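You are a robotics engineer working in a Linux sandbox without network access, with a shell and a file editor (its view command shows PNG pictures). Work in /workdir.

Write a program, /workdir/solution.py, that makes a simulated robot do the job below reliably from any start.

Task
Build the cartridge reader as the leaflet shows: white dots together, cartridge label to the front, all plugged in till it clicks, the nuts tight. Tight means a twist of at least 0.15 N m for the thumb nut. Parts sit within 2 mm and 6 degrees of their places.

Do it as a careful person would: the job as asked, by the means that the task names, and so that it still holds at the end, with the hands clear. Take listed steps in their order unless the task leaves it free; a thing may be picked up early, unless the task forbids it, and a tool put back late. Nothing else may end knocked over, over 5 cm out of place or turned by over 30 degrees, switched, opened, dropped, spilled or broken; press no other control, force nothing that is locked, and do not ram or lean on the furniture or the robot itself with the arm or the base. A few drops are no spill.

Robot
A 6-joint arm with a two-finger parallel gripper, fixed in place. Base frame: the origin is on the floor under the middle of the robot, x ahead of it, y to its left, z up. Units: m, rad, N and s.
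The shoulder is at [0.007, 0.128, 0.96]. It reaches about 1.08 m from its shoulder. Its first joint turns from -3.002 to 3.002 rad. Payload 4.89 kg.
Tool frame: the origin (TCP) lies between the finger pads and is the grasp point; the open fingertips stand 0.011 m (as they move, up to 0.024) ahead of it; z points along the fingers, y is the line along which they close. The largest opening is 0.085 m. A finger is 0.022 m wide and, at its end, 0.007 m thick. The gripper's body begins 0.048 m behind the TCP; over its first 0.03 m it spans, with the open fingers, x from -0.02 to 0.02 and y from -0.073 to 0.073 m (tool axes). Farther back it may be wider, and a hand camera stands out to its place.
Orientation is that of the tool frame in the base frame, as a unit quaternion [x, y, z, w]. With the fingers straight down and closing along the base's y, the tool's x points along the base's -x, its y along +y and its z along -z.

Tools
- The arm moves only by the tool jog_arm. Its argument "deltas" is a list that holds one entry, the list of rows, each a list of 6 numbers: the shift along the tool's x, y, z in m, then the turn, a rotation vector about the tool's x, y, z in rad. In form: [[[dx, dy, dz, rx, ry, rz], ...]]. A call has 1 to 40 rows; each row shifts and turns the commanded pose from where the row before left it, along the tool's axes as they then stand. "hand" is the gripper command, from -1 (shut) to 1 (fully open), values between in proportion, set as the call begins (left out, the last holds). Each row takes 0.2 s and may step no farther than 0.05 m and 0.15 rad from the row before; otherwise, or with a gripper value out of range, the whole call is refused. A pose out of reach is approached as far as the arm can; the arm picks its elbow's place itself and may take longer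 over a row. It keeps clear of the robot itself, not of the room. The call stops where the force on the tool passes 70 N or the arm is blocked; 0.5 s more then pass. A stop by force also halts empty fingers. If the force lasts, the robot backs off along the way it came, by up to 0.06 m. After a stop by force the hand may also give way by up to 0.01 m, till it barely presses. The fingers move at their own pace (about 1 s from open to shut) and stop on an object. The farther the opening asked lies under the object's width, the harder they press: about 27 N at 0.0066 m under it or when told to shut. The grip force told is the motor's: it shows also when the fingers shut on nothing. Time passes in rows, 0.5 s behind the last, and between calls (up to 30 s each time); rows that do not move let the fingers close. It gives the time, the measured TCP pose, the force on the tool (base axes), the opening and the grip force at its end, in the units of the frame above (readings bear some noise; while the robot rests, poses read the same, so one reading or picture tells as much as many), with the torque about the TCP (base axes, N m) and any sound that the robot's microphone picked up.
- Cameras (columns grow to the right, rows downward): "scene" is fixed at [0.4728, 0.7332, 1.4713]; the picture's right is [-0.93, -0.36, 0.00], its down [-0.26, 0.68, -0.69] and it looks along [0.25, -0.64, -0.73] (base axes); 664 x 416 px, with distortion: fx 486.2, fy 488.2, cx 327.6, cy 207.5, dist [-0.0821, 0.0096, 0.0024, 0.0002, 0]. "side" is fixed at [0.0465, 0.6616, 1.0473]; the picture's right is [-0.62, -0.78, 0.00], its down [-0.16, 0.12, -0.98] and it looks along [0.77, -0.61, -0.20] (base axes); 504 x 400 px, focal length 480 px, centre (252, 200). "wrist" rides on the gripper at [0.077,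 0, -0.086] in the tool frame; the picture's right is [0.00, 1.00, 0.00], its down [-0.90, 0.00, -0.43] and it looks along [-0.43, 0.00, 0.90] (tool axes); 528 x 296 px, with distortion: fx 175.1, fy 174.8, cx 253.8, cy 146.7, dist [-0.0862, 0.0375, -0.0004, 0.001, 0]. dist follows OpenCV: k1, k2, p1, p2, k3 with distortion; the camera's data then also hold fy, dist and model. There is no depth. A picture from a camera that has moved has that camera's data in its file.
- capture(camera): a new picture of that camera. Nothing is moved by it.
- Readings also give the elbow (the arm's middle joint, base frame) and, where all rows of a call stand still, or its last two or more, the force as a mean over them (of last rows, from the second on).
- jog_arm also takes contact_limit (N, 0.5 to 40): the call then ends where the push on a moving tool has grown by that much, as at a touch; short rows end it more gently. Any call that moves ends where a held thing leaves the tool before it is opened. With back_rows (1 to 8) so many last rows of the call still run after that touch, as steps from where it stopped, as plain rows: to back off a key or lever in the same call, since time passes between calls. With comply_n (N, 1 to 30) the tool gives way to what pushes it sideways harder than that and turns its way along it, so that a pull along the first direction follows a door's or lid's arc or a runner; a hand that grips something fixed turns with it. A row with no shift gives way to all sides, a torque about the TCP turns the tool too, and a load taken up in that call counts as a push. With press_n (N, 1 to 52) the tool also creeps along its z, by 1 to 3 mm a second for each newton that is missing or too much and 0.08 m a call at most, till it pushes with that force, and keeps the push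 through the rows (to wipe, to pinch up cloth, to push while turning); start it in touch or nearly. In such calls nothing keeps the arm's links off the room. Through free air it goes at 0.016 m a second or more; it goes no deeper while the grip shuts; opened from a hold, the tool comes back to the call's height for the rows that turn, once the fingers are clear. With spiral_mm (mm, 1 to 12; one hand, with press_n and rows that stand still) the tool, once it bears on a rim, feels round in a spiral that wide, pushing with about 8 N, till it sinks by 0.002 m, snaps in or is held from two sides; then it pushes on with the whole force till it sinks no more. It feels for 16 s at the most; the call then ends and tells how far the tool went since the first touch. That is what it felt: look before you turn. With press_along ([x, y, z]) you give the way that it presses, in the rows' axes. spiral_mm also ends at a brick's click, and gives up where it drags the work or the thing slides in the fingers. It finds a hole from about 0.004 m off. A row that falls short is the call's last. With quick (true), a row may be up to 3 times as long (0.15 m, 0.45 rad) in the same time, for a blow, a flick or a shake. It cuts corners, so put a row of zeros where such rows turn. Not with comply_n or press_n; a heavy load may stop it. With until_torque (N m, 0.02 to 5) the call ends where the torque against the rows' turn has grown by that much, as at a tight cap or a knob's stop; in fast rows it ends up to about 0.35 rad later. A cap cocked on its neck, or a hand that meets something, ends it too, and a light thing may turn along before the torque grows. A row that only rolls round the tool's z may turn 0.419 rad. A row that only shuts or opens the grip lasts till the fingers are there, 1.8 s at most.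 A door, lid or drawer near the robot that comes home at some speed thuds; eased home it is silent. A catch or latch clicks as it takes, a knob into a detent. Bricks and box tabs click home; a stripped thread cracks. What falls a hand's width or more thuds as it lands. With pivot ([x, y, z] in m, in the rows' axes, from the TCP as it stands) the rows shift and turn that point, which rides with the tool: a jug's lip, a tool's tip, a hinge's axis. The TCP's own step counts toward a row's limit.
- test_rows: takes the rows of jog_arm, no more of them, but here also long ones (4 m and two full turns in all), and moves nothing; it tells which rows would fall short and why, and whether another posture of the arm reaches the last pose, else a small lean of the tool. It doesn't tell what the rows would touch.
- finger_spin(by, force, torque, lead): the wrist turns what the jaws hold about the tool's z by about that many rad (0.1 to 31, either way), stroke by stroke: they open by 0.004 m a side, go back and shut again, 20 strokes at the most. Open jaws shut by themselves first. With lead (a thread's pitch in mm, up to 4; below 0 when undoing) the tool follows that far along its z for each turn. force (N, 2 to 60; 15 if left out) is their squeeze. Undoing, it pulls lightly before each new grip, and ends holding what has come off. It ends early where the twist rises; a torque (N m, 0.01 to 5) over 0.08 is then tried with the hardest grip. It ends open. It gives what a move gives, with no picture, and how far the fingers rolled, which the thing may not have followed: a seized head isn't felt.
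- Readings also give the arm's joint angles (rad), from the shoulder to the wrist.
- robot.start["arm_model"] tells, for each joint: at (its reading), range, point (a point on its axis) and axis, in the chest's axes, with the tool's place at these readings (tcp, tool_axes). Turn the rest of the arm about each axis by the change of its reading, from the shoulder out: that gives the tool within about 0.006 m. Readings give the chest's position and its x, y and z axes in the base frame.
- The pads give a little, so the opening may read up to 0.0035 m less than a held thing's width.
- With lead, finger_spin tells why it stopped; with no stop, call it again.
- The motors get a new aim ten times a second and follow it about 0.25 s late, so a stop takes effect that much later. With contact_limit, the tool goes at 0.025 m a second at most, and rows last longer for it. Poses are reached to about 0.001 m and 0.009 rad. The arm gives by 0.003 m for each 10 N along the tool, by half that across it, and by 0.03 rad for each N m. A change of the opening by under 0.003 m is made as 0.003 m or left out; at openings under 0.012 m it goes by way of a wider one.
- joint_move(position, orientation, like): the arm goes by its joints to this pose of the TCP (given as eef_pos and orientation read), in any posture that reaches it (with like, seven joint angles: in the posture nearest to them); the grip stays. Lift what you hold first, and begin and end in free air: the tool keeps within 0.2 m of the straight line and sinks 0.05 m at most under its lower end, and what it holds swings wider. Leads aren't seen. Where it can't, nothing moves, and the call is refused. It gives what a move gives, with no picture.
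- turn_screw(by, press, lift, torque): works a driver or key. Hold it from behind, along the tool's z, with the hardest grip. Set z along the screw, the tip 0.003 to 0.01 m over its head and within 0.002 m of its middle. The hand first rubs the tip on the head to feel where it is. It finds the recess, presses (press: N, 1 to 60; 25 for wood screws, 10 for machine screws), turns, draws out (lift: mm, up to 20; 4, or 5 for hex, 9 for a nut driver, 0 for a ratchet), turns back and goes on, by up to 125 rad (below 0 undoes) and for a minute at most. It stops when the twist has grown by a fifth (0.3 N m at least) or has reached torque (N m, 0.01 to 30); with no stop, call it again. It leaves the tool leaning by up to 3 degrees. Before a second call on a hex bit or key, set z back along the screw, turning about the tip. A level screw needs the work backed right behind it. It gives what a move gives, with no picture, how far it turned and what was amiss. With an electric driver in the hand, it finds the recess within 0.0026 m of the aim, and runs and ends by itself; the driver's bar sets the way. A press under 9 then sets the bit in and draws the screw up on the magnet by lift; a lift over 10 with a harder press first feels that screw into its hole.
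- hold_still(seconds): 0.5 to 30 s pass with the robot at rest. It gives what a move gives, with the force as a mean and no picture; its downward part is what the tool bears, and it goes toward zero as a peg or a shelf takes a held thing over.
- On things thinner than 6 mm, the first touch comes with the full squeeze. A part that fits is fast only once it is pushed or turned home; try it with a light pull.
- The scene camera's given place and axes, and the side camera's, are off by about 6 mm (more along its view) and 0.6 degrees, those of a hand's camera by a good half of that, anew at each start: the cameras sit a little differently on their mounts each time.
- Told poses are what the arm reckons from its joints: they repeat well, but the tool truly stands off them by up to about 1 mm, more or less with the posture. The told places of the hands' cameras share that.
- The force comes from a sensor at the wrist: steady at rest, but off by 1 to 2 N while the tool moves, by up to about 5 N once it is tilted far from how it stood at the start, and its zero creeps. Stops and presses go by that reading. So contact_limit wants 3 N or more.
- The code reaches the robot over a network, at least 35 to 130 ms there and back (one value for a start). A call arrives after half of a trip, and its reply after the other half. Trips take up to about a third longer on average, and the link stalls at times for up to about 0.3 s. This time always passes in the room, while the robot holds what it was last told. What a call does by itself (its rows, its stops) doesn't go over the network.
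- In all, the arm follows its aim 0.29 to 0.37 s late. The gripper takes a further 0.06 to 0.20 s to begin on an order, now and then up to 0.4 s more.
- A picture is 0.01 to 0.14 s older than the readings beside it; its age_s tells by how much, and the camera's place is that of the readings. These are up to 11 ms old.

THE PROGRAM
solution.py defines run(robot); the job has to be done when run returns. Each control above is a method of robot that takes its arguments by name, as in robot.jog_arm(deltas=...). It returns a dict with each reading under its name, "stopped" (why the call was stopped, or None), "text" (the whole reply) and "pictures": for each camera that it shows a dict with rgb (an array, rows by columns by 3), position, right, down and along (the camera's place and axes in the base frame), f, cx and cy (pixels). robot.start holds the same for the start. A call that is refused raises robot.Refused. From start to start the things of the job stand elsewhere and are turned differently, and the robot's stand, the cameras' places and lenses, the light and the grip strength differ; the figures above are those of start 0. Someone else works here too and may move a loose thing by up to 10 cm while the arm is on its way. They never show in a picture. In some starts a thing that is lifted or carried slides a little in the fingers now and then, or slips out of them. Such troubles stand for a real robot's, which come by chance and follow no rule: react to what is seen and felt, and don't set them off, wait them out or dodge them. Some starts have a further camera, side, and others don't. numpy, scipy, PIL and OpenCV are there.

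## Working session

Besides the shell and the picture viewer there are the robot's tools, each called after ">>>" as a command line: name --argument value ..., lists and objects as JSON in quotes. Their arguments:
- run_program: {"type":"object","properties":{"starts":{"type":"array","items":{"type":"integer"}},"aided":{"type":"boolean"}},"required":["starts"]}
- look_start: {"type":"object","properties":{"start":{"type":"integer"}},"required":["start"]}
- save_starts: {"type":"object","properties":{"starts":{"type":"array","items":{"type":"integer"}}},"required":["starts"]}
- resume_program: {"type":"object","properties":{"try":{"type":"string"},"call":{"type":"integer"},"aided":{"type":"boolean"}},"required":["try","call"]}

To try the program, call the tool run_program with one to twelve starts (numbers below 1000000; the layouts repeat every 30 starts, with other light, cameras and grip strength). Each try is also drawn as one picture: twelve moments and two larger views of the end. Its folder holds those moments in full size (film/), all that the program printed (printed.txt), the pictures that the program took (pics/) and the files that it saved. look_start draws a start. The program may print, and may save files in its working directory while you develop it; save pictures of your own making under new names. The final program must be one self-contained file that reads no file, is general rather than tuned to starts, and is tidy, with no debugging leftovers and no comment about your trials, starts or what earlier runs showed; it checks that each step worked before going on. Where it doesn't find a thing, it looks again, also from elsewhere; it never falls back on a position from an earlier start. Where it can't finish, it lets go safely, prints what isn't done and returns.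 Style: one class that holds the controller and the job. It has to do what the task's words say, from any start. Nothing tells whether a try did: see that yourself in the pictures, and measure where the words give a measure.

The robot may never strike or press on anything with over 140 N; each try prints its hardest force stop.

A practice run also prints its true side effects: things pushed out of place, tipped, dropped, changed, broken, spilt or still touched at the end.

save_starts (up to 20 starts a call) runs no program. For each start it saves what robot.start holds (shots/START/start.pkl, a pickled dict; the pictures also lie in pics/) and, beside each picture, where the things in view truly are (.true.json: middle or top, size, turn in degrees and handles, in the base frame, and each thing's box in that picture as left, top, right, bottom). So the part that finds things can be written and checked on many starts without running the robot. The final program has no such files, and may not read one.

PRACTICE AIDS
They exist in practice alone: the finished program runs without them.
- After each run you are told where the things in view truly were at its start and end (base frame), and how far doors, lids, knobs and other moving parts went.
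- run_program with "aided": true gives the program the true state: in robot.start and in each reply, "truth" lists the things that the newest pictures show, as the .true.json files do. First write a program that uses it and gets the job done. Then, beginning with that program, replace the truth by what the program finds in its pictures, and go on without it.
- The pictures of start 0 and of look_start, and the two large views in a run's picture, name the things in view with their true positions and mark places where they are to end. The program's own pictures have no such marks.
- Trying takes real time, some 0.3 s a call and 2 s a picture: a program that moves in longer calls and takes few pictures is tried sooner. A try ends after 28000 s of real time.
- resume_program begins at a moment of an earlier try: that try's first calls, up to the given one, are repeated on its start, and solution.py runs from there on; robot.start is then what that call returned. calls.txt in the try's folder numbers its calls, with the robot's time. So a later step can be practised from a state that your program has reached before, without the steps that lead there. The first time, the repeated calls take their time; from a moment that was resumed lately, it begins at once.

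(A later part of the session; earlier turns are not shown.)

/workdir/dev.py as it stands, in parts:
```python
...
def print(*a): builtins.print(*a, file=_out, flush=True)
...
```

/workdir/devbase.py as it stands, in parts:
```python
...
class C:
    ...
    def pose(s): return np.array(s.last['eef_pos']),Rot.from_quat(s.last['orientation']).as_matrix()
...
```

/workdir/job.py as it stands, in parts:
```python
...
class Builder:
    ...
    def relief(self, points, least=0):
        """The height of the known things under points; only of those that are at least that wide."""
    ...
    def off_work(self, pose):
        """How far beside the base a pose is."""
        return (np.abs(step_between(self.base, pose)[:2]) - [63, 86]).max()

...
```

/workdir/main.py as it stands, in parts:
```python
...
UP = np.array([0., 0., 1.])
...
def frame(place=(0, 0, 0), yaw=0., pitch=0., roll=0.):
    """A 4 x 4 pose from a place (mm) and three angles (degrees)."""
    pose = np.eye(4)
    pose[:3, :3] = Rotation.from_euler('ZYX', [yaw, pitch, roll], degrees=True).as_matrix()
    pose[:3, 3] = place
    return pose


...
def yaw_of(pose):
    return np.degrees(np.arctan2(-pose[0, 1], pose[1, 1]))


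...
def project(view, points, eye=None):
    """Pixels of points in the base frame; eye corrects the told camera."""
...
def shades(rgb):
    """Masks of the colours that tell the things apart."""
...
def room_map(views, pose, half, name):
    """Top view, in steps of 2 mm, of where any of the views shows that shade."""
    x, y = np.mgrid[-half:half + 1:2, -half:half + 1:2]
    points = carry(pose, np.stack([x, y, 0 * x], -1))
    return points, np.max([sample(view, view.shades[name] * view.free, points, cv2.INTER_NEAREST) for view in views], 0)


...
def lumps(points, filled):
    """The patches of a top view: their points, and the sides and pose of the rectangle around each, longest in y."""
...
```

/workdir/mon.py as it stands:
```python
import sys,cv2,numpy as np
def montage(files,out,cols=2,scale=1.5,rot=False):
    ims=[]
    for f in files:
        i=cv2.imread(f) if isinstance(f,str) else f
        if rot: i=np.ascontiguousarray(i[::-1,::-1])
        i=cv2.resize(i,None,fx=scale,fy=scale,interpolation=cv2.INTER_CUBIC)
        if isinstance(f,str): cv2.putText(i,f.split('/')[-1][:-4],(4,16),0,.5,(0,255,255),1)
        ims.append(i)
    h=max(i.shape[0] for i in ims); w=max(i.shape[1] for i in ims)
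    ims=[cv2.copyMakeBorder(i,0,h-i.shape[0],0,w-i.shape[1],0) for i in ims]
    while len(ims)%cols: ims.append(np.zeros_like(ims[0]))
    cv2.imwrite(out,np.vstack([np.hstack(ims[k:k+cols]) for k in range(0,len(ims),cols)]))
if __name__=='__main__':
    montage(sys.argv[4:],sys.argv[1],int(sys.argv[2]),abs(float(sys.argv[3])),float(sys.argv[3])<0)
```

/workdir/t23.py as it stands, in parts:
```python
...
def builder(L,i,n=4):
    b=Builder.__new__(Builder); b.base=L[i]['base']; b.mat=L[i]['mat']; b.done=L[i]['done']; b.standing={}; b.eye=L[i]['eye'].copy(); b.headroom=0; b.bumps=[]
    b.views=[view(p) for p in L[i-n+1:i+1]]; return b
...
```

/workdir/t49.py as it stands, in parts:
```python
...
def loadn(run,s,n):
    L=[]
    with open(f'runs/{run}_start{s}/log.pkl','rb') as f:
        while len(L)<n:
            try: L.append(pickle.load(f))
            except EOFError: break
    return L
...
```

```bash
cd /workdir; cat dev.py; cat mk.sh sum.sh sh.sh; cat pv.py
```

```text
import builtins, pickle, time as _time, traceback
_out = open('out.txt', 'w')
def print(*a): builtins.print(*a, file=_out, flush=True)
NAMES = dict(spacer='spacer', board='board', chip='chip', display='display', controller='controller', cover='cover', nut='nut', knob='knob', cartridge='cartridge')
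HALF = dict(spacer=5, board=26.6, chip=4, display=6, controller=6.3, cover=17, nut=6, knob=7.5, cartridge=29)
PLAIN = ('mean force', 'time', 'eef_pos', 'orientation', 'ft_force', 'wrist_torque', 'width', 'grip_force', 'joint angles', 'elbow', 'chest position', 'chest axes', "joints allow a turn about the tool's z of")
class Dev(Builder):
    truth = None; calls = 0; shots = 0
    def call(self, control, **a):
        self.calls += 1
        try: return super().call(control, **a)
        finally:
            r = self.reply
            x = [t[:70] for t in r['text'].split('\n') if t.split(':')[0] not in PLAIN]
            if x or 'press_n' in a: print('    %.0f #%d' % (r['time'], self.calls), control[:6], {k: v for k, v in a.items() if k not in ('deltas', 'press_along', 'like', 'position', 'orientation')}, self.tool[:3, 3].round(1), r['ft_force'], r['wrist_torque'], 'w%.1f' % self.opening, x)
    def look(self):
        self.calls += 1
        o = self.robot.capture(camera='wrist'); p = o['pictures']['wrist']; self.truth = o.get('truth')
        self.gaps.append(np.array(p['position']) * 1000 - (self.tool @ MOUNT)[:3, 3]); gap = np.mean(self.gaps, 0)
        with open('log.pkl', 'ab') as f:
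            pickle.dump(dict(p, gap=gap, mat=self.mat, rgb=cv2.imencode('.png', p['rgb'])[1], tool=self.tool, opening=self.opening, eye=self.eye.copy(), gains=self.gains, truth=self.truth, call=self.calls, time=self.reply['time'], held=self.held and (self.held.kind, self.held.pose), base=self.base, done=list(self.done)), f)
        self.shots += 1
        return make_view(p, gap, self.opening, self.eye, self.gains)
    def note(self, tag, kind, *what):
        text = []
        for w in what:
            if isinstance(w, np.ndarray) and w.shape == (4, 4):
                m = carry(w, [-40 * (kind == 'cover'), 0, HALF[kind] * (tag != 'lump')])
                text.append('%s yaw %.1f tilt %.1f' % (m.round(1), yaw_of(w), tilt_of(w)))
                T = [t for t in self.truth or [] if NAMES[kind] in t['name']]
                if T:
                    t = min(T, key=lambda t: np.linalg.norm(np.array(t['centre']) * 1000 - m))
                    text.append('| err %s yaw %.0f true tilt %s' % ((m - np.array(t['centre']) * 1000).round(1), 0 if kind in ROUND else wrap(yaw_of(w) - t['yaw'] - 90), t['tilt']))
            else: text.append(np.round(w, 1) if isinstance(w, float) else w)
        print('%.0f p%d' % (self.reply['time'], self.shots - 1), tag, kind, *text)
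    def survey(self):
        print('%.0f p%d survey' % (self.reply['time'], self.shots)); super().survey()
    def accept(self, kind, height):
        ok = super().accept(kind, height) or SKIP_SPIN and kind == 'nut' and height < 7
        T = [t for t in self.truth or [] if NAMES[kind] in t['name']]
        if not ok:
            print('   NOT ACCEPTED', round(height, 1), [(carry(np.linalg.inv(self.base), np.array(t['centre']) * 1000).round(0), t['yaw'], t['tilt']) for t in T])
        return ok
    def bring(self, seat):
        kind = self.held.kind
        if not hasattr(self, 'faults'):
            self.rng = np.random.default_rng(int(self.mat[0, 3] * 1000)); self.faults = FAULTS(self.rng) if FAULTS else []
        if kind in self.faults:
            self.faults.remove(kind); share = self.rng.uniform(.2, 1)
            goal = self.seated(seat); mid = shifted(self.aim, (goal - self.aim)[:3, 3] * share * [1, 1, 0])
            mid[2, 3] = self.base[2, 3] + 70 + max(24, self.held.pose[2, 3])
            self.travel(mid)
            if kind in PINS and self.rng.random() < .4:
                mid = mid @ frame(UP * 24, 0, 0, self.rng.uniform(20, 40) * self.rng.choice([-1, 1])) @ frame(UP * -24); mid[2, 3] += 10; self.move(mid)
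            held, self.held = self.held, None
            self.move(shifted(mid, (goal - mid)[:3, 3] * [.5, .5, 0]), opening=self.opening + 6)
            self.held = held; self.headroom = HEADROOM.get(kind, 0); self.adrift = True; self.lost = (self.tool @ held.pose)[:3, 3]
            print('%.0f p%d INJECTED' % (self.reply['time'], self.shots), kind, round(share, 2))
            raise Setback('injected drop')
        return super().bring(seat)
    def install(self, kind, place):
        if kind == 'knob' and RECHECK:
            n = self.rng.integers(2); seat = self.base @ frame(STEPS[10 + n][1])
            try:
                self.look_around(self.base[:3, 3], 112); self.grasp('nut', seat); self.held = None
                print('RECHECK', n); self.call('finger_spin', by=1, lead=.8, torque=.16); print(self.reply['text'].split('\n')[:2], self.reply['text'].split('\n')[-3:])
            except Setback as s: print('RECHECK failed', s); self.let_go()
            self.move(shifted(self.aim, UP * 35), 12)
        try: super().install(kind, place)
        except Unfinished as t:
            if not FAULTS or kind not in ('nut', 'knob', 'chip', 'display'): raise
            print('Not finished (going on):', t); self.done.append((kind, place))
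    def tighten(self):
        if not SKIP_SPIN: return super().tighten()
    def build(self):
        np.set_printoptions(suppress=True, linewidth=200)
        first = 0
        if RESUME:
            import glob
            states = [pickle.load(open(f, 'rb')) for f in glob.glob('/workdir/runs/%s*/state%d.pkl' % RESUME)]
            state = min(states, key=lambda s: apart(s['aim'], self.tool)); first = RESUME[1]; del states
            self.__dict__.update(state); self.headroom = 0; self.calls = state['calls']; self.overview = [make_view(*a[:3], self.eye, self.gains) for a in self.overview]
            self.record = self.look_around(self.base[:3, 3], 112) if first else []
        try:
            for k, step in enumerate([self.prepare] + [lambda a=a: self.install(*a) for a in STEPS]):
                if k < first: continue
                if k > LAST:
                    if EXTRA: globals()[EXTRA](self)
                    break
                state = {a: b for a, b in self.__dict__.items() if a not in ('robot', 'views', 'reply', 'overview', 'record')}
                state['overview'] = [(dict(rgb=np.uint8(np.round(v.rgb / self.gains)), right=v.told[:3, 0], down=v.told[:3, 1], along=v.told[:3, 2], position=v.told[:3, 3] / 1000, f=v.focal[0], fy=v.focal[1], cx=v.centre[0], cy=v.centre[1], dist=v.dist), 0, v.opening) for v in self.overview]
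                pickle.dump(state, open('state%d.pkl' % k, 'wb'))
                print('== step', k, 'after call', self.calls, 'time %.0f cpu %.0f' % (self.reply['time'], _time.process_time()))
                step()
                if k == 0: print('eye', self.eye.round(2), 'base', self.base[:3, 3].round(1), 'yaw %.2f' % yaw_of(self.base), list(self.standing))
            print('FINISHED')
        except Unfinished as trouble: print(f'Not finished: {trouble}.')
        except Exception: print(traceback.format_exc())
        self.held = None
        self.move(shifted(self.aim, UP * 80))
def run(robot): Dev(robot).build()


def tumble(b, kind, quarters, looks=True):
    """Fault injection: lays an upright part over by quarter turns in the workshop, and photographs each state."""
    b.lost, b.bumps = None, []
    b.fetch(kind)
    near = carry(b.mat, [-125, 200, 0])
    b.travel(hand_pose(near + [70, 0, 140], swing(near))); b.views = [b.look()]
    spot = b.free_spot(near, True); heading = swing(spot) + (150 if swing(spot) > 0 else -150)
    print('spot', carry(np.linalg.inv(b.mat), spot).round(), heading)
    b.put_at(spot, tipped(kind, spot, heading, 0) @ np.linalg.inv(b.held.pose) if kind not in ROUND else hand_pose(spot, heading))
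    for q in range(quarters):
        part = tipped(kind, spot, heading, -90 * q)
        part = shifted(part, UP * (spot[2] - body(kind, part)[:, 2].min()))
        if kind == 'cartridge':
            b.move(shifted(b.aim, UP * 30)); b.travel(hand_pose(spot + UP * 110, heading), 0)
            b.move(hand_pose(spot + UP * 75 + frame(yaw=heading)[:3, 0] * -25, heading))
            b.move(hand_pose(spot + UP * 75 + frame(yaw=heading)[:3, 0] * 5, heading), 5)
        else:
            width = KINDS[kind].width
            goal = hand_pose(carry(part, waist(kind)), heading, -25) @ frame((0, 0, 3 - tip_ahead(width)))
            b.close_on(kind, part, shifted(goal, UP * max(spot[2] + 1 - finger_sweep(goal, width, width)[:, 2].min(), 0)))
            b.lift(30); b.put_at(spot, hand_pose(spot, heading, 62))
        b.look_around(spot)
        print('STATE p%d' % (b.shots - 1), kind, [(t['centre'], t['yaw'], t['tilt']) for t in b.truth or [] if kind in t['name'] and np.hypot(*(np.array(t['centre'][:2]) * 1000 - spot[:2])) < 70])
    part = tipped(kind, spot, heading, -90 * quarters)
    if kind == 'cartridge':
        t = [t for t in b.truth if t['name'] == 'game cartridge'][0]
        part = tipped(kind, np.array(t['centre']) * 1000 + frame(yaw=heading)[:3, 0] * 2.7, heading, -90)
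    return shifted(part, UP * (spot[2] - body(kind, part)[:, 2].min()))


def mechanics(b):
    for kind, quarters in (('nut', 2), ('knob', 2), ('cartridge', 1)):
        try:
            part = tumble(b, kind, quarters)
            b.grasp(kind, part); b.lift(15); b.stand_up()
            spot = b.lost
            b.look_around(spot)
            print('AFTER p%d' % (b.shots - 1), kind, [(t['centre'], t['yaw'], t['tilt']) for t in b.truth or [] if kind in t['name'] and np.hypot(*(np.array(t['centre'][:2]) * 1000 - spot[:2])) < 70])
        except Setback as s:
            print('SETBACK', s); b.let_go()


def drops(b):
    """Fault injection: lets a plate go somewhere over the base, and photographs it."""
    rng = np.random.default_rng(int(b.base[0, 3] * 1000))
    kind = 'cover' if rng.random() < .5 else 'board'
    if kind == 'cover':
        b.install(*STEPS[4])
    b.lost, b.bumps = None, []
    b.fetch(kind)
    side = np.sign(b.aim[1, 3] - b.base[1, 3])
    b.travel(frame(b.base[:3, 3] + UP * (75 + b.held.pose[2, 3]) + [rng.uniform(-20, 20), side * rng.uniform(0, 110), 0]) @ shifted(b.aim, -b.aim[:3, 3]))
    if rng.random() < .4:
        b.move(b.aim @ frame(yaw=rng.uniform(-50, 50)))
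    b.lost = (b.tool @ b.held.pose)[:3, 3]
    b.held = None; b.headroom = 80
    b.set_opening(30)
    b.call('hold_still', seconds=1)
    b.move(shifted(b.aim, UP * 40))
    b.look_around(b.base[:3, 3], 112)
    b.look_around(b.lost)
    print('STATE p%d' % (b.shots - 1), kind, b.lost.round(), [(t['centre'], t['yaw'], t['tilt']) for t in b.truth or [] if kind in t['name']])
    t = [t for t in b.truth or [] if kind in t['name']][0]
    b.look_around(np.array(t['centre']) * 1000)
#!/bin/bash
# ./mk.sh            -> final program;  ./mk.sh "LAST=6;SKIP_SPIN=1;RESUME=('019_start1',3)" -> dev build
cd /workdir; cat head.py job.py > main.py
if [ -z "$1" ]; then cp main.py solution.py; else (cat main.py dev.py; echo "LAST=99;LENIENT=0;SKIP_SPIN=0;RESUME=None;EXTRA=None;FAULTS=None;RECHECK=0;$1") > solution.py; fi
python -c "import ast;ast.parse(open('solution.py').read())"
#!/bin/bash
for d in $(ls -d runs/$1_start* | sort -t t -k3 -n); do echo "== ${d#*start}: down $(grep -c 'set down' $d/out.txt) surv $(grep -c survey $d/out.txt) spir $(grep -c ' spiral ' $d/out.txt) $(grep -E 'Another try|NOT ACC|FINISHED|Not fin|Traceback|pop' $d/out.txt | sed -E 's/Another try at the //; s/ *NOT ACCEPTED ([^ ]*).*/NA \1/; s/.*pop.*/POP/' | cut -c1-60 | tr '\n' '|')"; done
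#!/bin/bash
# compact log view: sh.sh run start [from] [to]
sed -e "s/stopped in row [0-9]*: the force on the tool changed by as much as was aske/TOUCH/; s/stopped in row [0-9]*: it sank and bears again, or is held from two sides; /SANK/; s/the tool went since the first touch/went/; s/jog_ar //; s/'contact_limit'/lim/; s/'press_n'/P/; s/'spiral_mm'/sp/; s/  */ /g" runs/$1_start$2/out.txt | cut -c1-230 | sed -n "${3:-1},${4:-\$}p"
import pickle,sys,cv2,numpy as np
from mon import montage
from main import *
def load(run,s):
    L=[]
    with open(f'runs/{run}_start{s}/log.pkl','rb') as f:
        while True:
            try: L.append(pickle.load(f))
            except EOFError: break
    if int(run)<=21:
        d=np.mean([np.array(p['position'])*1000-carry(p['tool'],[76.8,0,-86]) for p in L],0)
        for p in L: p['position']=np.array(p['position'])-d/1000
        for p in L:
            if p['base'] is not None: p['base']=shifted(p['base'],-d)
    return L
def view(p,eye=None):
    return make_view(dict(p,rgb=cv2.imdecode(p['rgb'],1)),p.get('gap',0),p['opening'],p['eye'] if eye is None else eye,p['gains'])
def bgr(a): return np.clip(a[...,::-1],0,255).astype(np.uint8)
def crop(p,at=None,r=60,k=3):
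    v=view(p); c=project(v,carry(v.tool,[0,0,24]) if at is None else at)
    return cv2.resize(cv2.getRectSubPix(bgr(v.rgb),(2*r,2*r),tuple(map(float,c))),None,fx=k,fy=k,interpolation=cv2.INTER_CUBIC)[::-1,::-1].copy()
def label(im,t): cv2.putText(im,str(t),(4,16),0,.55,(0,255,255),2); return im
if __name__=='__main__':
    L=load(sys.argv[1],sys.argv[2]); r=int(sys.argv[3]); idx=[int(a) for a in sys.argv[4:]]
    ims=[label(crop(L[i],r=r,k=360/2/r) if r else bgr(view(L[i]).rgb)[::-1,::-1].copy(),i) for i in idx]
    montage(ims,'v/a.png',4 if r else 3,1)
```

```bash
cd /workdir; for s in 83 93 94; do echo "=== $s"; grep -n -A22 "found cartridge" runs/037_start$s/out.txt | head -34 | cut -c1-200; done; grep -B4 RECHECK runs/037_start85/out.txt | cut -c1-220
```

```text
=== 83
242:1691 p234 found cartridge [ 686.2 -125.1  773. ] yaw 0.4 tilt 0.0 | err [ 0.2  0.9 -0. ] yaw 0 true tilt 0
243-1699 p234 gripped cartridge [ 686.2 -125.1  773. ] yaw 0.4 tilt 0.0 | err [ 0.2  0.9 -0. ] yaw 0 true tilt 0 8.8 9.0 [  0.   0.   0.   0.   0. 180.]
244-1699 p235 first cartridge [0.  0.7] True
245-1706 p236 INJECTED cartridge 0.27
246-Another try at the cartridge: injected drop.
247-1718 p239 track base cover [ 0.06  0.2  -0.06] 0.6
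248-1718 p239 score cartridge 0 1.0
249-   NOT ACCEPTED inf [(array([ -59., -190.,    4.]), -90.0, 90)]
250:1743 p251 found cartridge [678.7 -51.4 749.5] yaw -0.1 tilt 94.9 | err [0.7 0.6 1.5] yaw -0 true tilt 90
251-1758 p251 gripped cartridge [678.7 -51.4 749.5] yaw 179.7 tilt 94.9 | err [0.7 0.6 1.5] yaw 180 true tilt 90 52.0 51.5 [  0. -16.  32. -73. -73. -67.]
252-    1770 #817 jog_ar {'contact_limit': 4} [640.6 287.3 769. ] [0.7, 0.0, 1.3] [-0.01, 0.12, 0.01] w52.0 ['stopped in row 4: the force on the tool changed by as much as was aske']
253-1770 p252 set down cartridge [639.3 287.3 748.9] yaw 164.4 tilt 90.0 | err [ -36.7  -47.7 -118.1] yaw 144 true tilt 90
254-1789 p252 gripped cartridge [639.3 287.3 748.8] yaw 164.4 tilt 90.0 | err [ -36.7  -47.7 -118.2] yaw 144 true tilt 90 52.0 51.5 [ -0. -20.  22. -47.  47.  81.]
255-1799 p252 set down cartridge [641.9 286.6 773.4] yaw 164.4 tilt 0.0 | err [-34.1 -48.4 -93.6] yaw 144 true tilt 90
256-1816 p257 survey
257-1845 p267 survey
258-1879 p277 survey
259-Not finished: the cartridge wasn't found.
=== 93
232:1508 p194 found cartridge [ 585.8 -175.9  772. ] yaw 0.3 tilt 0.0 | err [-0.2  0.1 -1. ] yaw 0 true tilt 0
233-1517 p194 gripped cartridge [ 585.8 -175.9  772. ] yaw 0.3 tilt 0.0 | err [-0.2  0.1 -1. ] yaw 0 true tilt 0 8.9 9.0 [  0.  -0.   0.   0.   0. 180.]
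234-1517 p195 first cartridge [0.  1.1] True
235-1523 p196 INJECTED cartridge 0.77
236-Another try at the cartridge: injected drop.
237-1535 p199 track base cover [ 0.01 -0.04  0.1 ] 0.0
238-1535 p199 score cartridge 0 0.94
239-   NOT ACCEPTED inf [(array([ 23., -48.,  76.]), -89.0, 0)]
240-1542 p204 survey
241-1575 p214 survey
242-1604 p224 survey
243-Not finished: the cartridge wasn't found.
=== 94
246:1540 p198 found cartridge [ 736.  -175.6  771.8] yaw 0.4 tilt 0.0 | err [-0.   0.4 -1.2] yaw 0 true tilt 0
247-1549 p198 gripped cartridge [ 736.  -175.6  771.8] yaw 0.4 tilt 0.0 | err [-0.   0.4 -1.2] yaw 0 true tilt 0 8.9 9.0 [  0.   0.   0.   0.  -0. 180.]
248-1549 p199 first cartridge [-0.   0.7] True
249-1556 p200 INJECTED cartridge 0.57
250-Another try at the cartridge: injected drop.
251-1568 p203 track base cover [ 0.1  -0.07 -0.02] 0.7
252-1568 p203 score cartridge 0 1.0
253-   NOT ACCEPTED inf [(array([   3., -142.,   27.]), 97.0, 90)]
254-1577 p208 survey
255-1608 p218 survey
256-1637 p228 survey
257-Not finished: the cartridge wasn't found.
1654 p218 sits nut [584.4 -38.5 796.1] yaw 0.2 tilt 0.0 | err [0.4 0.5 0.1] yaw 0 true tilt 0 [-0.1  0.   0.8 -0. ]
1654 p218 done nut [584.6 -38.5 795.3] yaw 0.2 tilt 0.0 | err [ 0.6  0.5 -0.7] yaw 0 true tilt 0
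== step 15 after call 736 time 1654 cpu 52
1669 p222 gripped nut [584.1 111.5 795.3] yaw -134.9 tilt 0.0 | err [ 0.1  0.5 -0.7] yaw 0 true tilt 0 0.0 20.0 [  0.   0. -10.   0.  -0.   0.]
RECHECK failed the grip missed it
```

```bash
cd /workdir; export OPENBLAS_NUM_THREADS=1; ./mk.sh; python pv.py 037 83 70 253 254 255 256 && cp v/a.png v/a83.png; python pv.py 037 93 100 196 197 198 199 200 201 202 203 && cp v/a.png v/a93.png; python pv.py 037 94 100 200 201 202 203 204 205 206 207 && cp v/a.png v/a94.png; python - <<'E'
import cv2,numpy as np
ims=[cv2.imread(f'/workdir/v/a{s}.png') for s in (83,93,94)]
print([i.shape for i in ims]); cv2.imwrite('/workdir/v/a.png',np.vstack(ims))
E
cat t49.py | head -40
```

```text
[(360, 1440, 3), (720, 1440, 3), (720, 1440, 3)]
from t48 import *
def loadn(run,s,n):
    L=[]
    with open(f'runs/{run}_start{s}/log.pkl','rb') as f:
        while len(L)<n:
            try: L.append(pickle.load(f))
            except EOFError: break
    return L
def setup(run,s,i0,n=12):
    L=loadn(run,s,i0+n); I=inspects(L); i=[k for k in I if k>=i0-1][0]; j=[k for k in I if k<i][-1]
    b=builder(L,i+3); olds=[view(p) for p in L[j:j+4]]
    for v in b.views: v.shades['same']=unchanged(v,olds)
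    return L,b,i
C35=[(60,78,'chip'),(62,83,'chip'),(64,83,'chip'),(65,88,'chip'),(66,189,'controller'),(71,88,'chip')]
if __name__=='__main__':
  ims=[]
  for s,i0,kind in C35:
    L,b,i=setup('035',s,i0)
    T=[t for p in L[i:i+4] for t in p['truth'] if kind in t['name']]
    t=min(T,key=lambda t:np.linalg.norm(np.array(t['centre'])*1000-b.base[:3,3])); c=np.array(t['centre'])*1000
    print(s,kind,c-b.base[:3,3],t['yaw'],t['tilt'])
    top=b.relief(b.base[:3,3],100)
    for h in top+np.arange(-10,27,4):
        points,same=room_map(b.views,frame([*b.base[:2,3],h]),130,'same')
        print('   ',round(h-top),[((l.pose[:2,3]-c[:2]).round().tolist(),round(l.width),round(l.length),round(yaw_of(l.pose)),round(b.off_work(l.pose))) for l in lumps(points,same==0) if b.off_work(l.pose)<30])
    ims+=[label(crop(p,c,40,4),s) for p in L[i:i+4]]
  montage(ims,'v/a.png',8,.62)
```

View /workdir/v/a.png

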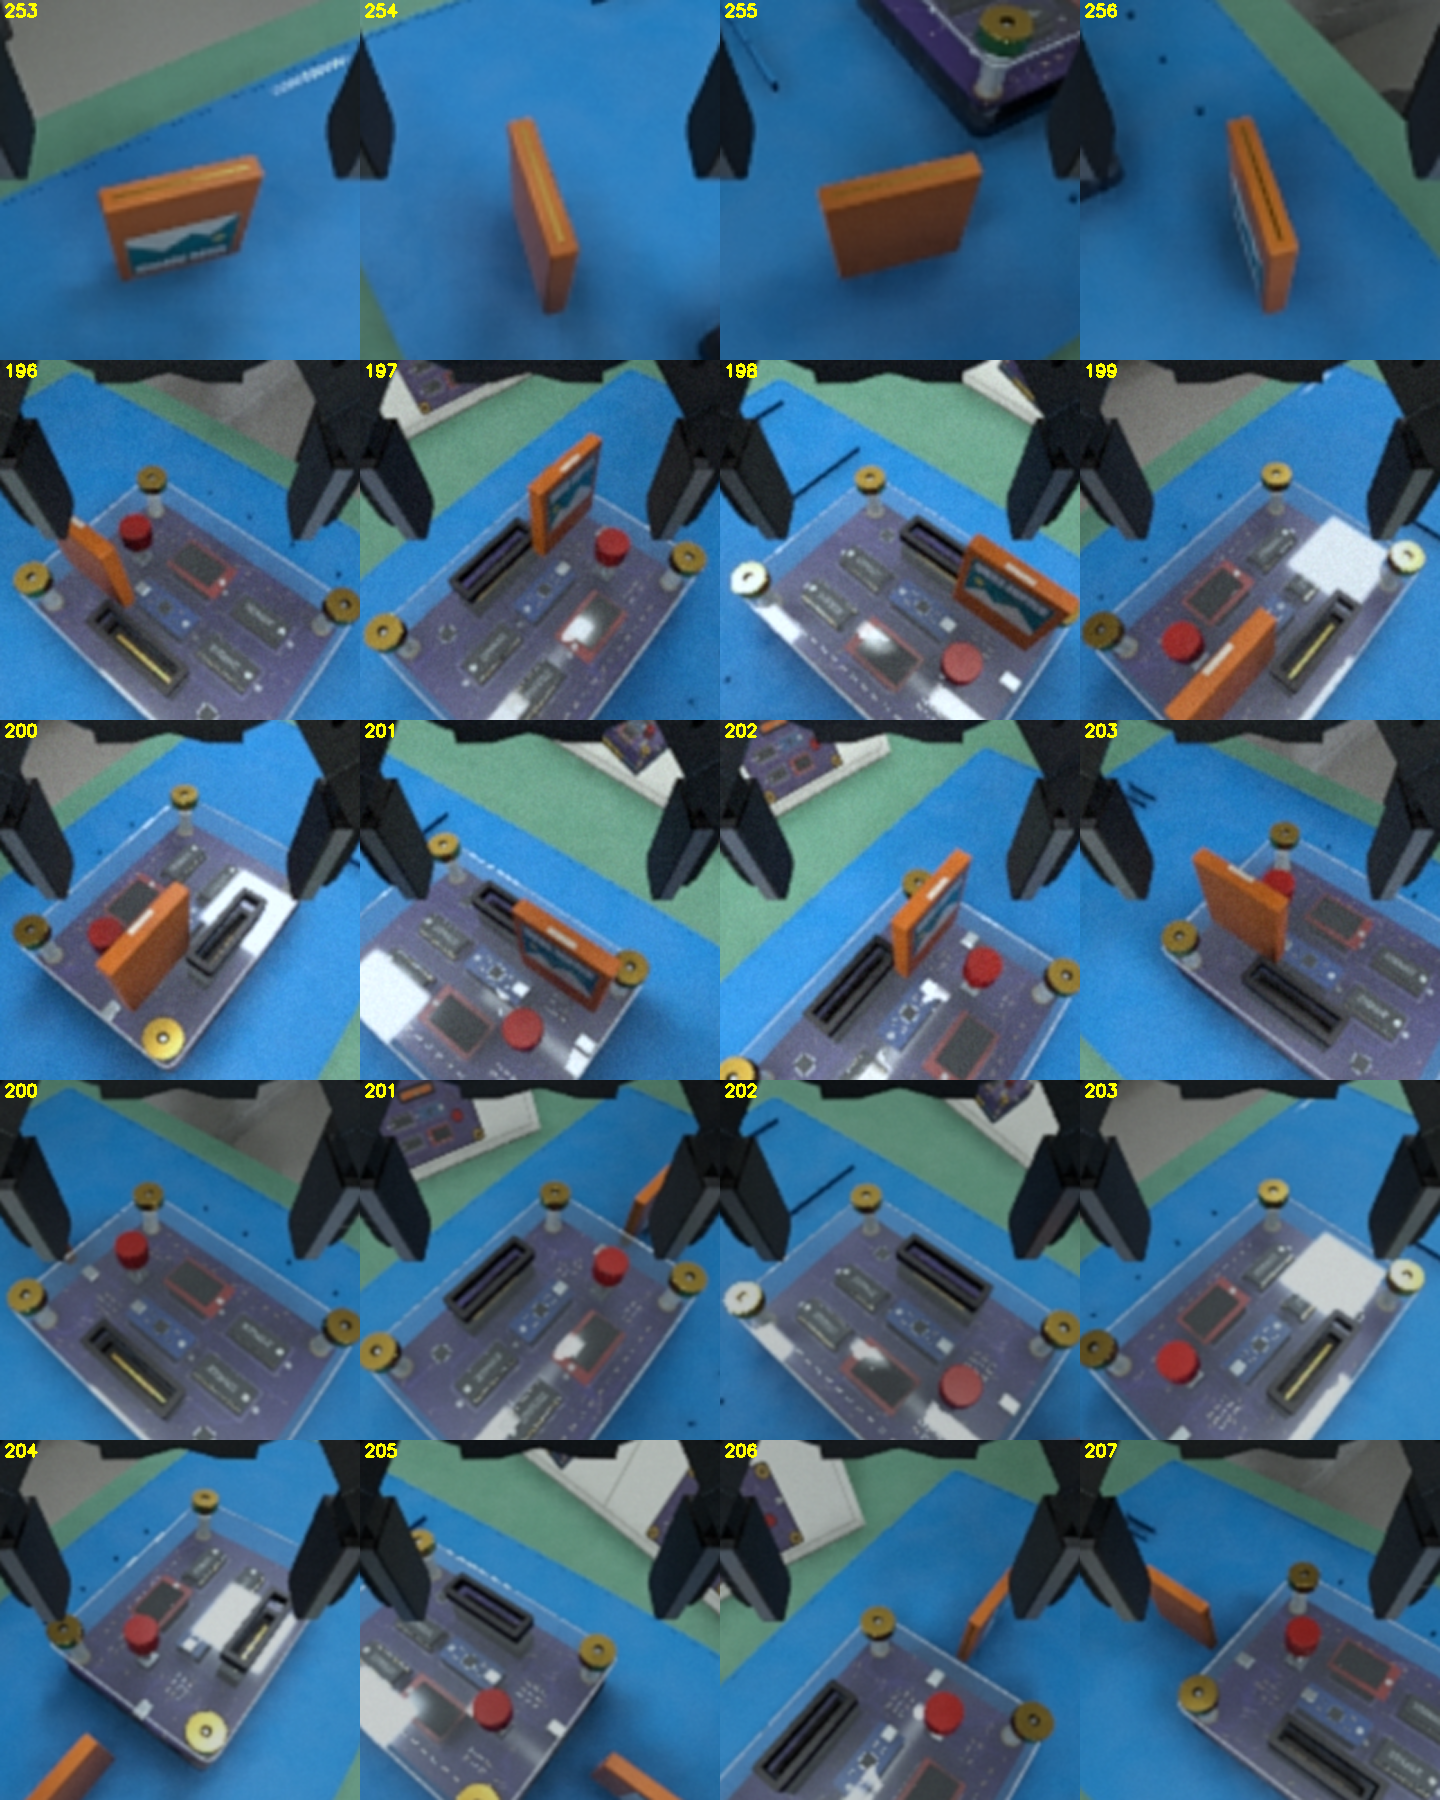

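```bash
cd /workdir; export OPENBLAS_NUM_THREADS=1; python pv.py 037 83 50 248 249 250 251; cat t48.py | head -40; ./sh.sh 037 84 | grep -n -E "chip|NOT ACC|stray" | head -60 | cut -c1-200
```

```text
from t40 import *
Builder.note=lambda self,*a: print('     note',[x.round(1) if hasattr(x,'round') and np.size(x)==1 else x for x in a if np.size(x)==1])
def err(kind,pose,L,idx):
    m=carry(pose,UP*size_of(kind)[2]/2)
    T=[t for i in idx for t in L[i]['truth'] if kind in t['name'] and 'reader' not in t['name']]
    t=min(T,key=lambda t:np.linalg.norm(np.array(t['centre'])*1000-m))
    return (m-np.array(t['centre'])*1000).round(1), round(wrap(2*(yaw_of(pose)-t['yaw']-90))/2), round(tilt_of(pose)), t['tilt']
def show_grip(b,kind,p):
    pose,tool,plain=b.choose_grip(kind,p); w=width_of(kind,pose,tool)
    print('      grip w',round(w,1),'tips rel',(carry(tool,UP*tip_ahead(w))-carry(pose,waist(kind))).round(1),'lean',round(180-tilt_of(tool)),plain)
if __name__=='__main__':
  for s,i0,kind in CASES+[(45,107,'display'),(47,99,'chip'),(42,54,'spacer'),(46,26,'spacer')]:
    L=load('033',s)[:i0+30]; I=inspects(L); i=[k for k in I if k>=i0-1][0]; j=[k for k in I if k<i][-1]
    b=builder(L,i+3); olds=[view(p) for p in L[j:j+4]]
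    for v in b.views: v.shades['same']=unchanged(v,olds)
    p=b.stray(kind); print(s,kind,'stray',None if p is None else err(kind,p,L,range(i,i+4)))
    if p is not None: show_grip(b,kind,p)
    b=builder(L,i+7)
    for p in b.sightings(b.views,kind,L[i+7]['tool'][:3,3],(120,120))[:2]:
        print('   sight',err(kind,p,L,range(i+4,i+8))); show_grip(b,kind,b.measure(kind,p))
  for s,i in ((38,332),(42,336)):
    L=load('033',s); b=builder(L,i)
    for v in b.views: v.shades['same']=1-cv2.morphologyEx(np.uint8(v.shades['orange']),cv2.MORPH_CLOSE,np.ones((31,31),np.uint8))
    p=b.stray('cartridge'); print(s,'stray',None if p is None else err('cartridge',p,L,range(i-3,i+1)))
    if p is not None: show_grip(b,'cartridge',p)
75:314 p76 found chip [573.1 278.7 747.7] yaw -117.8 tilt 0.0 | err [ 0.1 0.7 -0.3] yaw 0 true tilt 0
76:327 p76 gripped chip [573.1 278.7 747.7] yaw -117.8 tilt 0.0 | err [ 0.1 0.7 -0.3] yaw 0 true tilt 0 16.0 16.0 [ 0. 0. 0. 0. -0. 0.]
77:327 p77 first chip [0.2 0.5] True
78:336 p78 INJECTED chip 0.97
79:Another try at the chip: injected drop.
81: NOT ACCEPTED inf [(array([-63., 119., 4.]), 139.0, 0), (array([-20., 19., 29.]), 13.0, 157)]
82:356 p85 stray chip [664.6 104.9 769. ] yaw 108.4 tilt 0.0 | err [-0.4 -1.1 -4. ] yaw 5 true tilt 157
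83:365 p85 gripped chip [664.6 104.9 769. ] yaw 108.4 tilt 0.0 | err [-0.4 -1.1 -4. ] yaw 5 true tilt 157 0.8 16.0 [ -0. 0. -5. 0. -0. 180.]
84:Another try at the chip: the grip missed it.
86: NOT ACCEPTED inf [(array([-64., 121., 4.]), 139.0, 0), (array([-19., 15., 26.]), 17.0, 180)]
87:387 p93 stray chip [666.9 101.2 769. ] yaw 104.0 tilt 0.0 | err [-0.1 0.2 -1. ] yaw -3 true tilt 180
88:396 p93 gripped chip [666.9 101.2 769. ] yaw 104.0 tilt 0.0 | err [-0.1 0.2 -1. ] yaw -3 true tilt 180 0.0 16.0 [ 0. 0. -5. 0. -0. 180.]
89:Another try at the chip: the grip missed it.
91: NOT ACCEPTED inf [(array([-63., 121., 4.]), 139.0, 0), (array([-18., 15., 26.]), 17.0, 180)]
92:417 p101 stray chip [666.8 100.9 769. ] yaw 101.3 tilt 0.0 | err [-0.2 -0.1 -1. ] yaw -6 true tilt 180
93:428 p101 gripped chip [666.8 100.9 769. ] yaw 101.3 tilt 0.0 | err [-0.2 -0.1 -1. ] yaw -6 true tilt 180 0.0 16.0 [ 4. 0. -5. 0. 0. 180.]
94:Another try at the chip: the grip missed it.
96: NOT ACCEPTED inf [(array([-63., 121., 4.]), 139.0, 0), (array([-18., 15., 26.]), 17.0, 180)]
97:449 p109 stray chip [666. 100.5 769. ] yaw 101.3 tilt 0.0 | err [-1. -0.5 -1. ] yaw -6 true tilt 180
98:459 p109 gripped chip [666. 100.5 769. ] yaw 101.3 tilt 0.0 | err [-1. -0.5 -1. ] yaw -6 true tilt 180 0.0 16.0 [ -4. 0. -5. 0. 0. 180.]
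99:Another try at the chip: the grip missed it.
101: NOT ACCEPTED inf [(array([-63., 121., 4.]), 139.0, 0), (array([-19., 15., 26.]), 17.0, 180)]
102:481 p117 stray chip [666.7 100.7 769. ] yaw 101.3 tilt 0.0 | err [-0.3 -0.3 -1. ] yaw -6 true tilt 180
103:492 p117 gripped chip [666.7 100.7 769. ] yaw 101.3 tilt 0.0 | err [-0.3 -0.3 -1. ] yaw -6 true tilt 180 0.0 16.0 [ 8. 0. -5. 0. 0. 180.]
104:Another try at the chip: the grip missed it.
106: NOT ACCEPTED inf [(array([-64., 121., 4.]), 139.0, 0), (array([-19., 15., 26.]), 17.0, 180)]
107:521 p129 found chip [622. 207.6 747.6] yaw -131.5 tilt 0.0 | err [-0. 0.6 -0.4] yaw -1 true tilt 0
108:531 p129 gripped chip [622. 207.6 747.6] yaw -131.5 tilt 0.0 | err [-0. 0.6 -0.4] yaw -1 true tilt 0 16.0 16.0 [ 0. 0. 0. 0. 0. -0.]
109:531 p130 first chip [-0. 1.1] True
110:540 p131 slide chip [-0.1 1.1 0. -0. -0. -0. ]
112:543 p131 touch chip [ 0. 0. -1.2 -0.2 0.1 0.1]
114:545 p131 pressed chip [ 0.1 -0.3 -0.7 -0.2 0. 0.1]
117:561 p135 sits chip [693.8 129.1 770.2] yaw 0.0 tilt 0.0 | err [-0.2 1.1 0.2] yaw 0 true tilt 0 [0. 0.1 0.7 0. ]
118:561 p135 done chip [693.8 129. 769.5] yaw 0.0 tilt 0.0 | err [-0.2 1. -0.5] yaw 0 true tilt 0
123:650 p165 found chip [546.3 328.2 748.7] yaw 73.6 tilt 0.0 | err [-147.7 200.2 -21.3] yaw 74 true tilt 0
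126:Another try at the chip: the fingers met something.
128: NOT ACCEPTED inf [(array([ 8., 41., 26.]), -90.0, 0), (array([-19., 14., 26.]), 16.0, 180)]
129:688 p175 lump chip [635.8 313.8 746.5] yaw 180.0 tilt 0.0 | err [-58.2 185.8 -23.5] yaw -180 true tilt 0 14 40 0.14 -1.6
133:802 p217 found chip [546.5 328.1 748.5] yaw 73.3 tilt 0.0 | err [-147.5 200.1 -21.5] yaw 73 true tilt 0
134:814 p217 gripped chip [546.5 328.1 748.5] yaw 73.3 tilt 0.0 | err [-147.5 200.1 -21.5] yaw 73 true tilt 0 26.7 16.0 [ 4. 0. 0. 0. 0. 180.]
135:Another try at the chip: the grip missed it.
137: NOT ACCEPTED inf [(array([ 8., 41., 26.]), -90.0, 0), (array([-19., 14., 26.]), 16.0, 180)]
141:935 p259 found chip [545.1 324.3 747.2] yaw 55.5 tilt 0.0 | err [-148.9 196.3 -22.8] yaw 56 true tilt 0
144:Another try at the chip: the fingers met something.
146: NOT ACCEPTED inf [(array([ 8., 41., 26.]), -90.0, 0), (array([-19., 14., 26.]), 16.0, 180)]
150:1083 p307 found chip [545.3 324.6 747.6] yaw 54.6 tilt 0.0 | err [-148.7 196.6 -22.4] yaw 55 true tilt 0
153:Another try at the chip: the fingers met something.
155: NOT ACCEPTED inf [(array([ 8., 41., 26.]), -90.0, 0), (array([-19., 14., 26.]), 16.0, 180)]
157:1150 p327 lump chip [635.9 319. 746.5] yaw 180.0 tilt 0.0 | err [-58.1 191. -23.5] yaw -180 true tilt 0 14 30 0.11 -0.5
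160:1252 p363 found chip [545.9 324.7 748.4] yaw 55.6 tilt 0.0 | err [-148.1 196.7 -21.6] yaw 56 true tilt 0
161:1265 p363 gripped chip [545.9 324.7 748.4] yaw 55.6 tilt 0.0 | err [-148.1 196.7 -21.6] yaw 56 true tilt 0 27.2 16.0 [ 4. 0. 0. 0. 0. 180.]
162:Another try at the chip: the grip missed it.
164: NOT ACCEPTED inf [(array([ 8., 41., 26.]), -90.0, 0), (array([-19., 14., 26.]), 16.0, 180)]
168:1395 p409 found chip [541.4 323.8 748.3] yaw 37.4 tilt 0.0 | err [-152.6 195.8 -21.7] yaw 37 true tilt 0
171:Another try at the chip: the fingers met something.
173: NOT ACCEPTED inf [(array([ 8., 41., 26.]), -90.0, 0), (array([-19., 14., 26.]), 16.0, 180)]
174:Not finished (going on): the chip couldn't be put in its place
223: NOT ACCEPTED 25.4 [(array([-0., -1., 63.]), -90.0, 0)]
322: NOT ACCEPTED inf [(array([ 0., -115., 29.]), -90.0, 0)]
323:2553 p519 stray cartridge [687.4 -22.7 778.5] yaw 180.0 tilt 0.0 | err [0.4 5.3 5.5] yaw -180 true tilt 0
```

View /workdir/v/a.png

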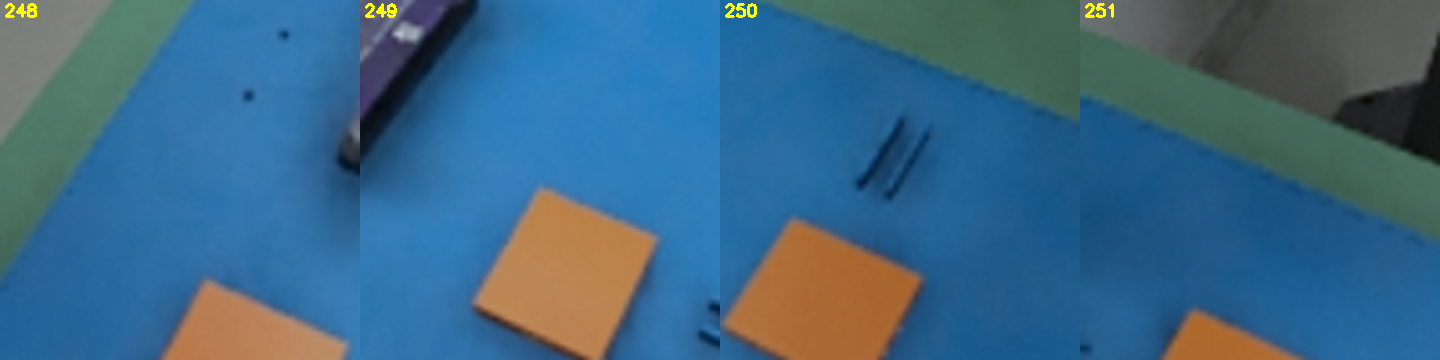

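```bash
cd /workdir; export OPENBLAS_NUM_THREADS=1; cat t40.py | head -30; cat > t53.py <<'E'
from t49 import *
def orange(views):
    for v in views: v.shades['same']=1-cv2.morphologyEx(np.uint8(v.shades['orange']),cv2.MORPH_CLOSE,np.ones((25,25),np.uint8))
for run,s,i in (('037',93,196),('037',93,200),('037',94,200),('037',94,204),('037',83,253)):
    L=loadn(run,s,i+4); b=builder(L,i+3); orange(b.views)
    t=[t for p in L[i:i+4] for t in p['truth'] if t['name']=='game cartridge'][0]; c=np.array(t['centre'])*1000
    print(s,i,c-b.base[:3,3],t['yaw'],t['tilt'],b.relief(b.base[:3,3],100)-b.base[2,3])
    mid=L[i]['tool'][:3,3]
    for h in (10,25,40,50,55,65,80,95):
        points,same=room_map(b.views,frame([*mid[:2],b.base[2,3]+h]),130,'same')
        print('   ',h,[((l.pose[:2,3]-c[:2]).round().tolist(),round(l.width),round(l.length),round(yaw_of(l.pose)),round(b.off_work(l.pose))) for l in lumps(points,same==0)])
E
python t53.py
```

```text
from t23 import *
import re
def inspects(L):
    """start indices of the inspect view quadruples"""
    out=[];i=0
    ok=lambda p: p['base'] is not None and apart(p['tool'],p['base'])<3 and abs(p['tool'][2,3]-p['base'][2,3]-112)<2
    while i<len(L)-3:
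        if all(ok(p) for p in L[i:i+4]): out.append(i); i+=4
        else: i+=1
    return out
def change(view, olds):
    old=min(olds,key=lambda o:np.abs(o.told-view.told).sum())
    a,b=(cv2.GaussianBlur(v.rgb,(0,0),.7) for v in (view,old))
    k=np.ones((3,3),np.uint8)
    d=np.maximum(a-cv2.dilate(b,k),cv2.erode(b,k)-a).max(2)
    return d,np.abs(a-b).max(2),old
CASES=[(57,88,'chip'),(58,114,'controller'),(55,132,'display'),(59,75,'chip'),(56,141,'controller')]
if __name__=='__main__':
  ims=[]
  for s,i0,name in CASES[:4]:
    L=load('033',s)[:i0+12]; I=inspects(L); i=[k for k in I if k>=i0-1][0]; j=[k for k in I if k<i][-1]
    olds=[view(p) for p in L[j:j+4]]
    print(s,i,j)
    for p in L[i:i+2]:
        v=view(p); d,e,old=change(v,olds); c=project(v,p['base'][:3,3]+UP*20)
        print(np.abs(step_between(v.told,old.told)).max().round(2), np.median(v.rgb)/np.median(old.rgb))
        cut=lambda im: cv2.resize(cv2.getRectSubPix(im,(240,200),tuple(map(float,c))),None,fx=1.6,fy=1.6)[::-1,::-1].copy()
        ims+=[cut(bgr(v.rgb)),cut(np.uint8(np.clip(np.dstack([d,d,e])*5,0,255)))]
  montage(ims,'v/a.png',4,1)
93 196 [ 23.4 -47.5  75.7] -89.0 0 45.200000000000045
    10 []
    25 []
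    40 []
    50 []
    55 [([-1.0, 20.0], 10, 14, 180, -41)]
    65 [([-3.0, 16.0], 11, 23, 166, -42)]
    80 [([-3.0, 15.0], 13, 21, 171, -43)]
    95 [([1.0, 1.0], 12, 53, 8, -38)]
93 200 [ 23.4 -47.5  75.7] -89.0 0 45.200000000000045
    10 []
    25 []
    40 []
    50 []
    55 []
    65 []
    80 [([9.0, 3.0], 8, 26, 180, -31)]
    95 [([3.0, -17.0], 8, 10, 180, -22), ([4.0, 9.0], 10, 30, 180, -36)]
94 200 [   3.8 -141.8   27.2] 97.0 90 45.200000000000045
    10 []
    25 []
    40 []
    50 [([1.0, 20.0], 8, 18, 180, 36)]
    55 [([0.0, 20.0], 6, 18, 180, 36)]
    65 []
    80 []
    95 []
94 204 [   3.7 -141.7   27.2] 97.0 90 45.200000000000045
    10 []
    25 []
    40 [([2.0, -22.0], 6, 6, 90, 78)]
    50 [([1.0, 0.0], 8, 54, 180, 56)]
    55 []
    65 []
    80 []
    95 []
83 253 [-94.9 148.5  28.6] -105.0 180 45.200000000000045
    10 []
    25 []
    40 []
    50 [([0.0, 0.0], 9, 48, 166, 63)]
    55 [([-0.0, 1.0], 10, 51, 165, 64)]
    65 [([-128.0, -107.0], 8, 16, 180, 160), ([-107.0, 128.0], 6, 14, 90, 191), ([108.0, -127.0], 8, 16, 90, -50), ([127.0, 109.0], 6, 12, 180, 172)]
    80 [([-120.0, -93.0], 24, 68, 180, 152), ([-94.0, 120.0], 22, 64, 90, 183), ([93.0, -119.0], 24, 66, 90, -56), ([119.0, 94.0], 22, 62, 180, 157)]
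    95 [([-111.0, -84.0], 42, 94, 180, 143), ([-85.0, 111.0], 40, 94, 90, 174), ([-33.0, 25.0], 8, 18, 166, 88), ([83.0, -111.0], 40, 94, 90, -48), ([110.0, 85.0], 40, 92, 180, 148)]
```

```bash
cd /workdir; export OPENBLAS_NUM_THREADS=1; cat > t54.py <<'E'
from t49 import *
ims=[]
for run,s,i in (('037',93,196),('037',93,200),('037',94,204),('037',83,253)):
    L=loadn(run,s,i+4); b=builder(L,i+3)
    t=[t for p in L[i:i+4] for t in p['truth'] if t['name']=='game cartridge'][0]; c=np.array(t['centre'])*1000
    for v in b.views:
        m=cv2.morphologyEx(np.uint8(v.shades['orange']),cv2.MORPH_CLOSE,np.ones((25,25),np.uint8))
        px=project(v,c); cut=lambda im: cv2.resize(cv2.getRectSubPix(im,(110,110),tuple(map(float,px))),None,fx=1.6,fy=1.6)[::-1,::-1].copy()
        ims+=[cut(bgr(v.rgb)),cut(np.uint8(np.dstack([m*200,v.shades['orange']*255,(1-v.free)*120])))]
        hsv=cv2.cvtColor(cv2.GaussianBlur(v.rgb,(0,0),.6),cv2.COLOR_RGB2HSV)
        q=project(v,c-UP*15).round().astype(int); print(s,hsv[min(q[1],295),q[0]].round(2))
montage(ims,'v/a.png',8,1)
E
python t54.py
```

```text
93 [  8.7   0.4 113.4]
93 [249.1   0.1  97.9]
93 [13.4  0.2 95.1]
93 [ 12.4   0.5 116.2]
93 [ 19.4   0.6 117.6]
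93 [252.8   0.1  86.5]
93 [217.1   0.2 113.3]
93 [ 18.1   0.6 109.7]
94 [ 4.3  0.3 84. ]
94 [209.3   0.4 123.5]
94 [ 0.8  0.3 86.5]
94 [11.5  0.4 77. ]
83 [195.7   0.7  80.9]
83 [336.4   0.2  89.4]
83 [16.6  0.5 71.7]
83 [255.7   0.1  89.8]
```

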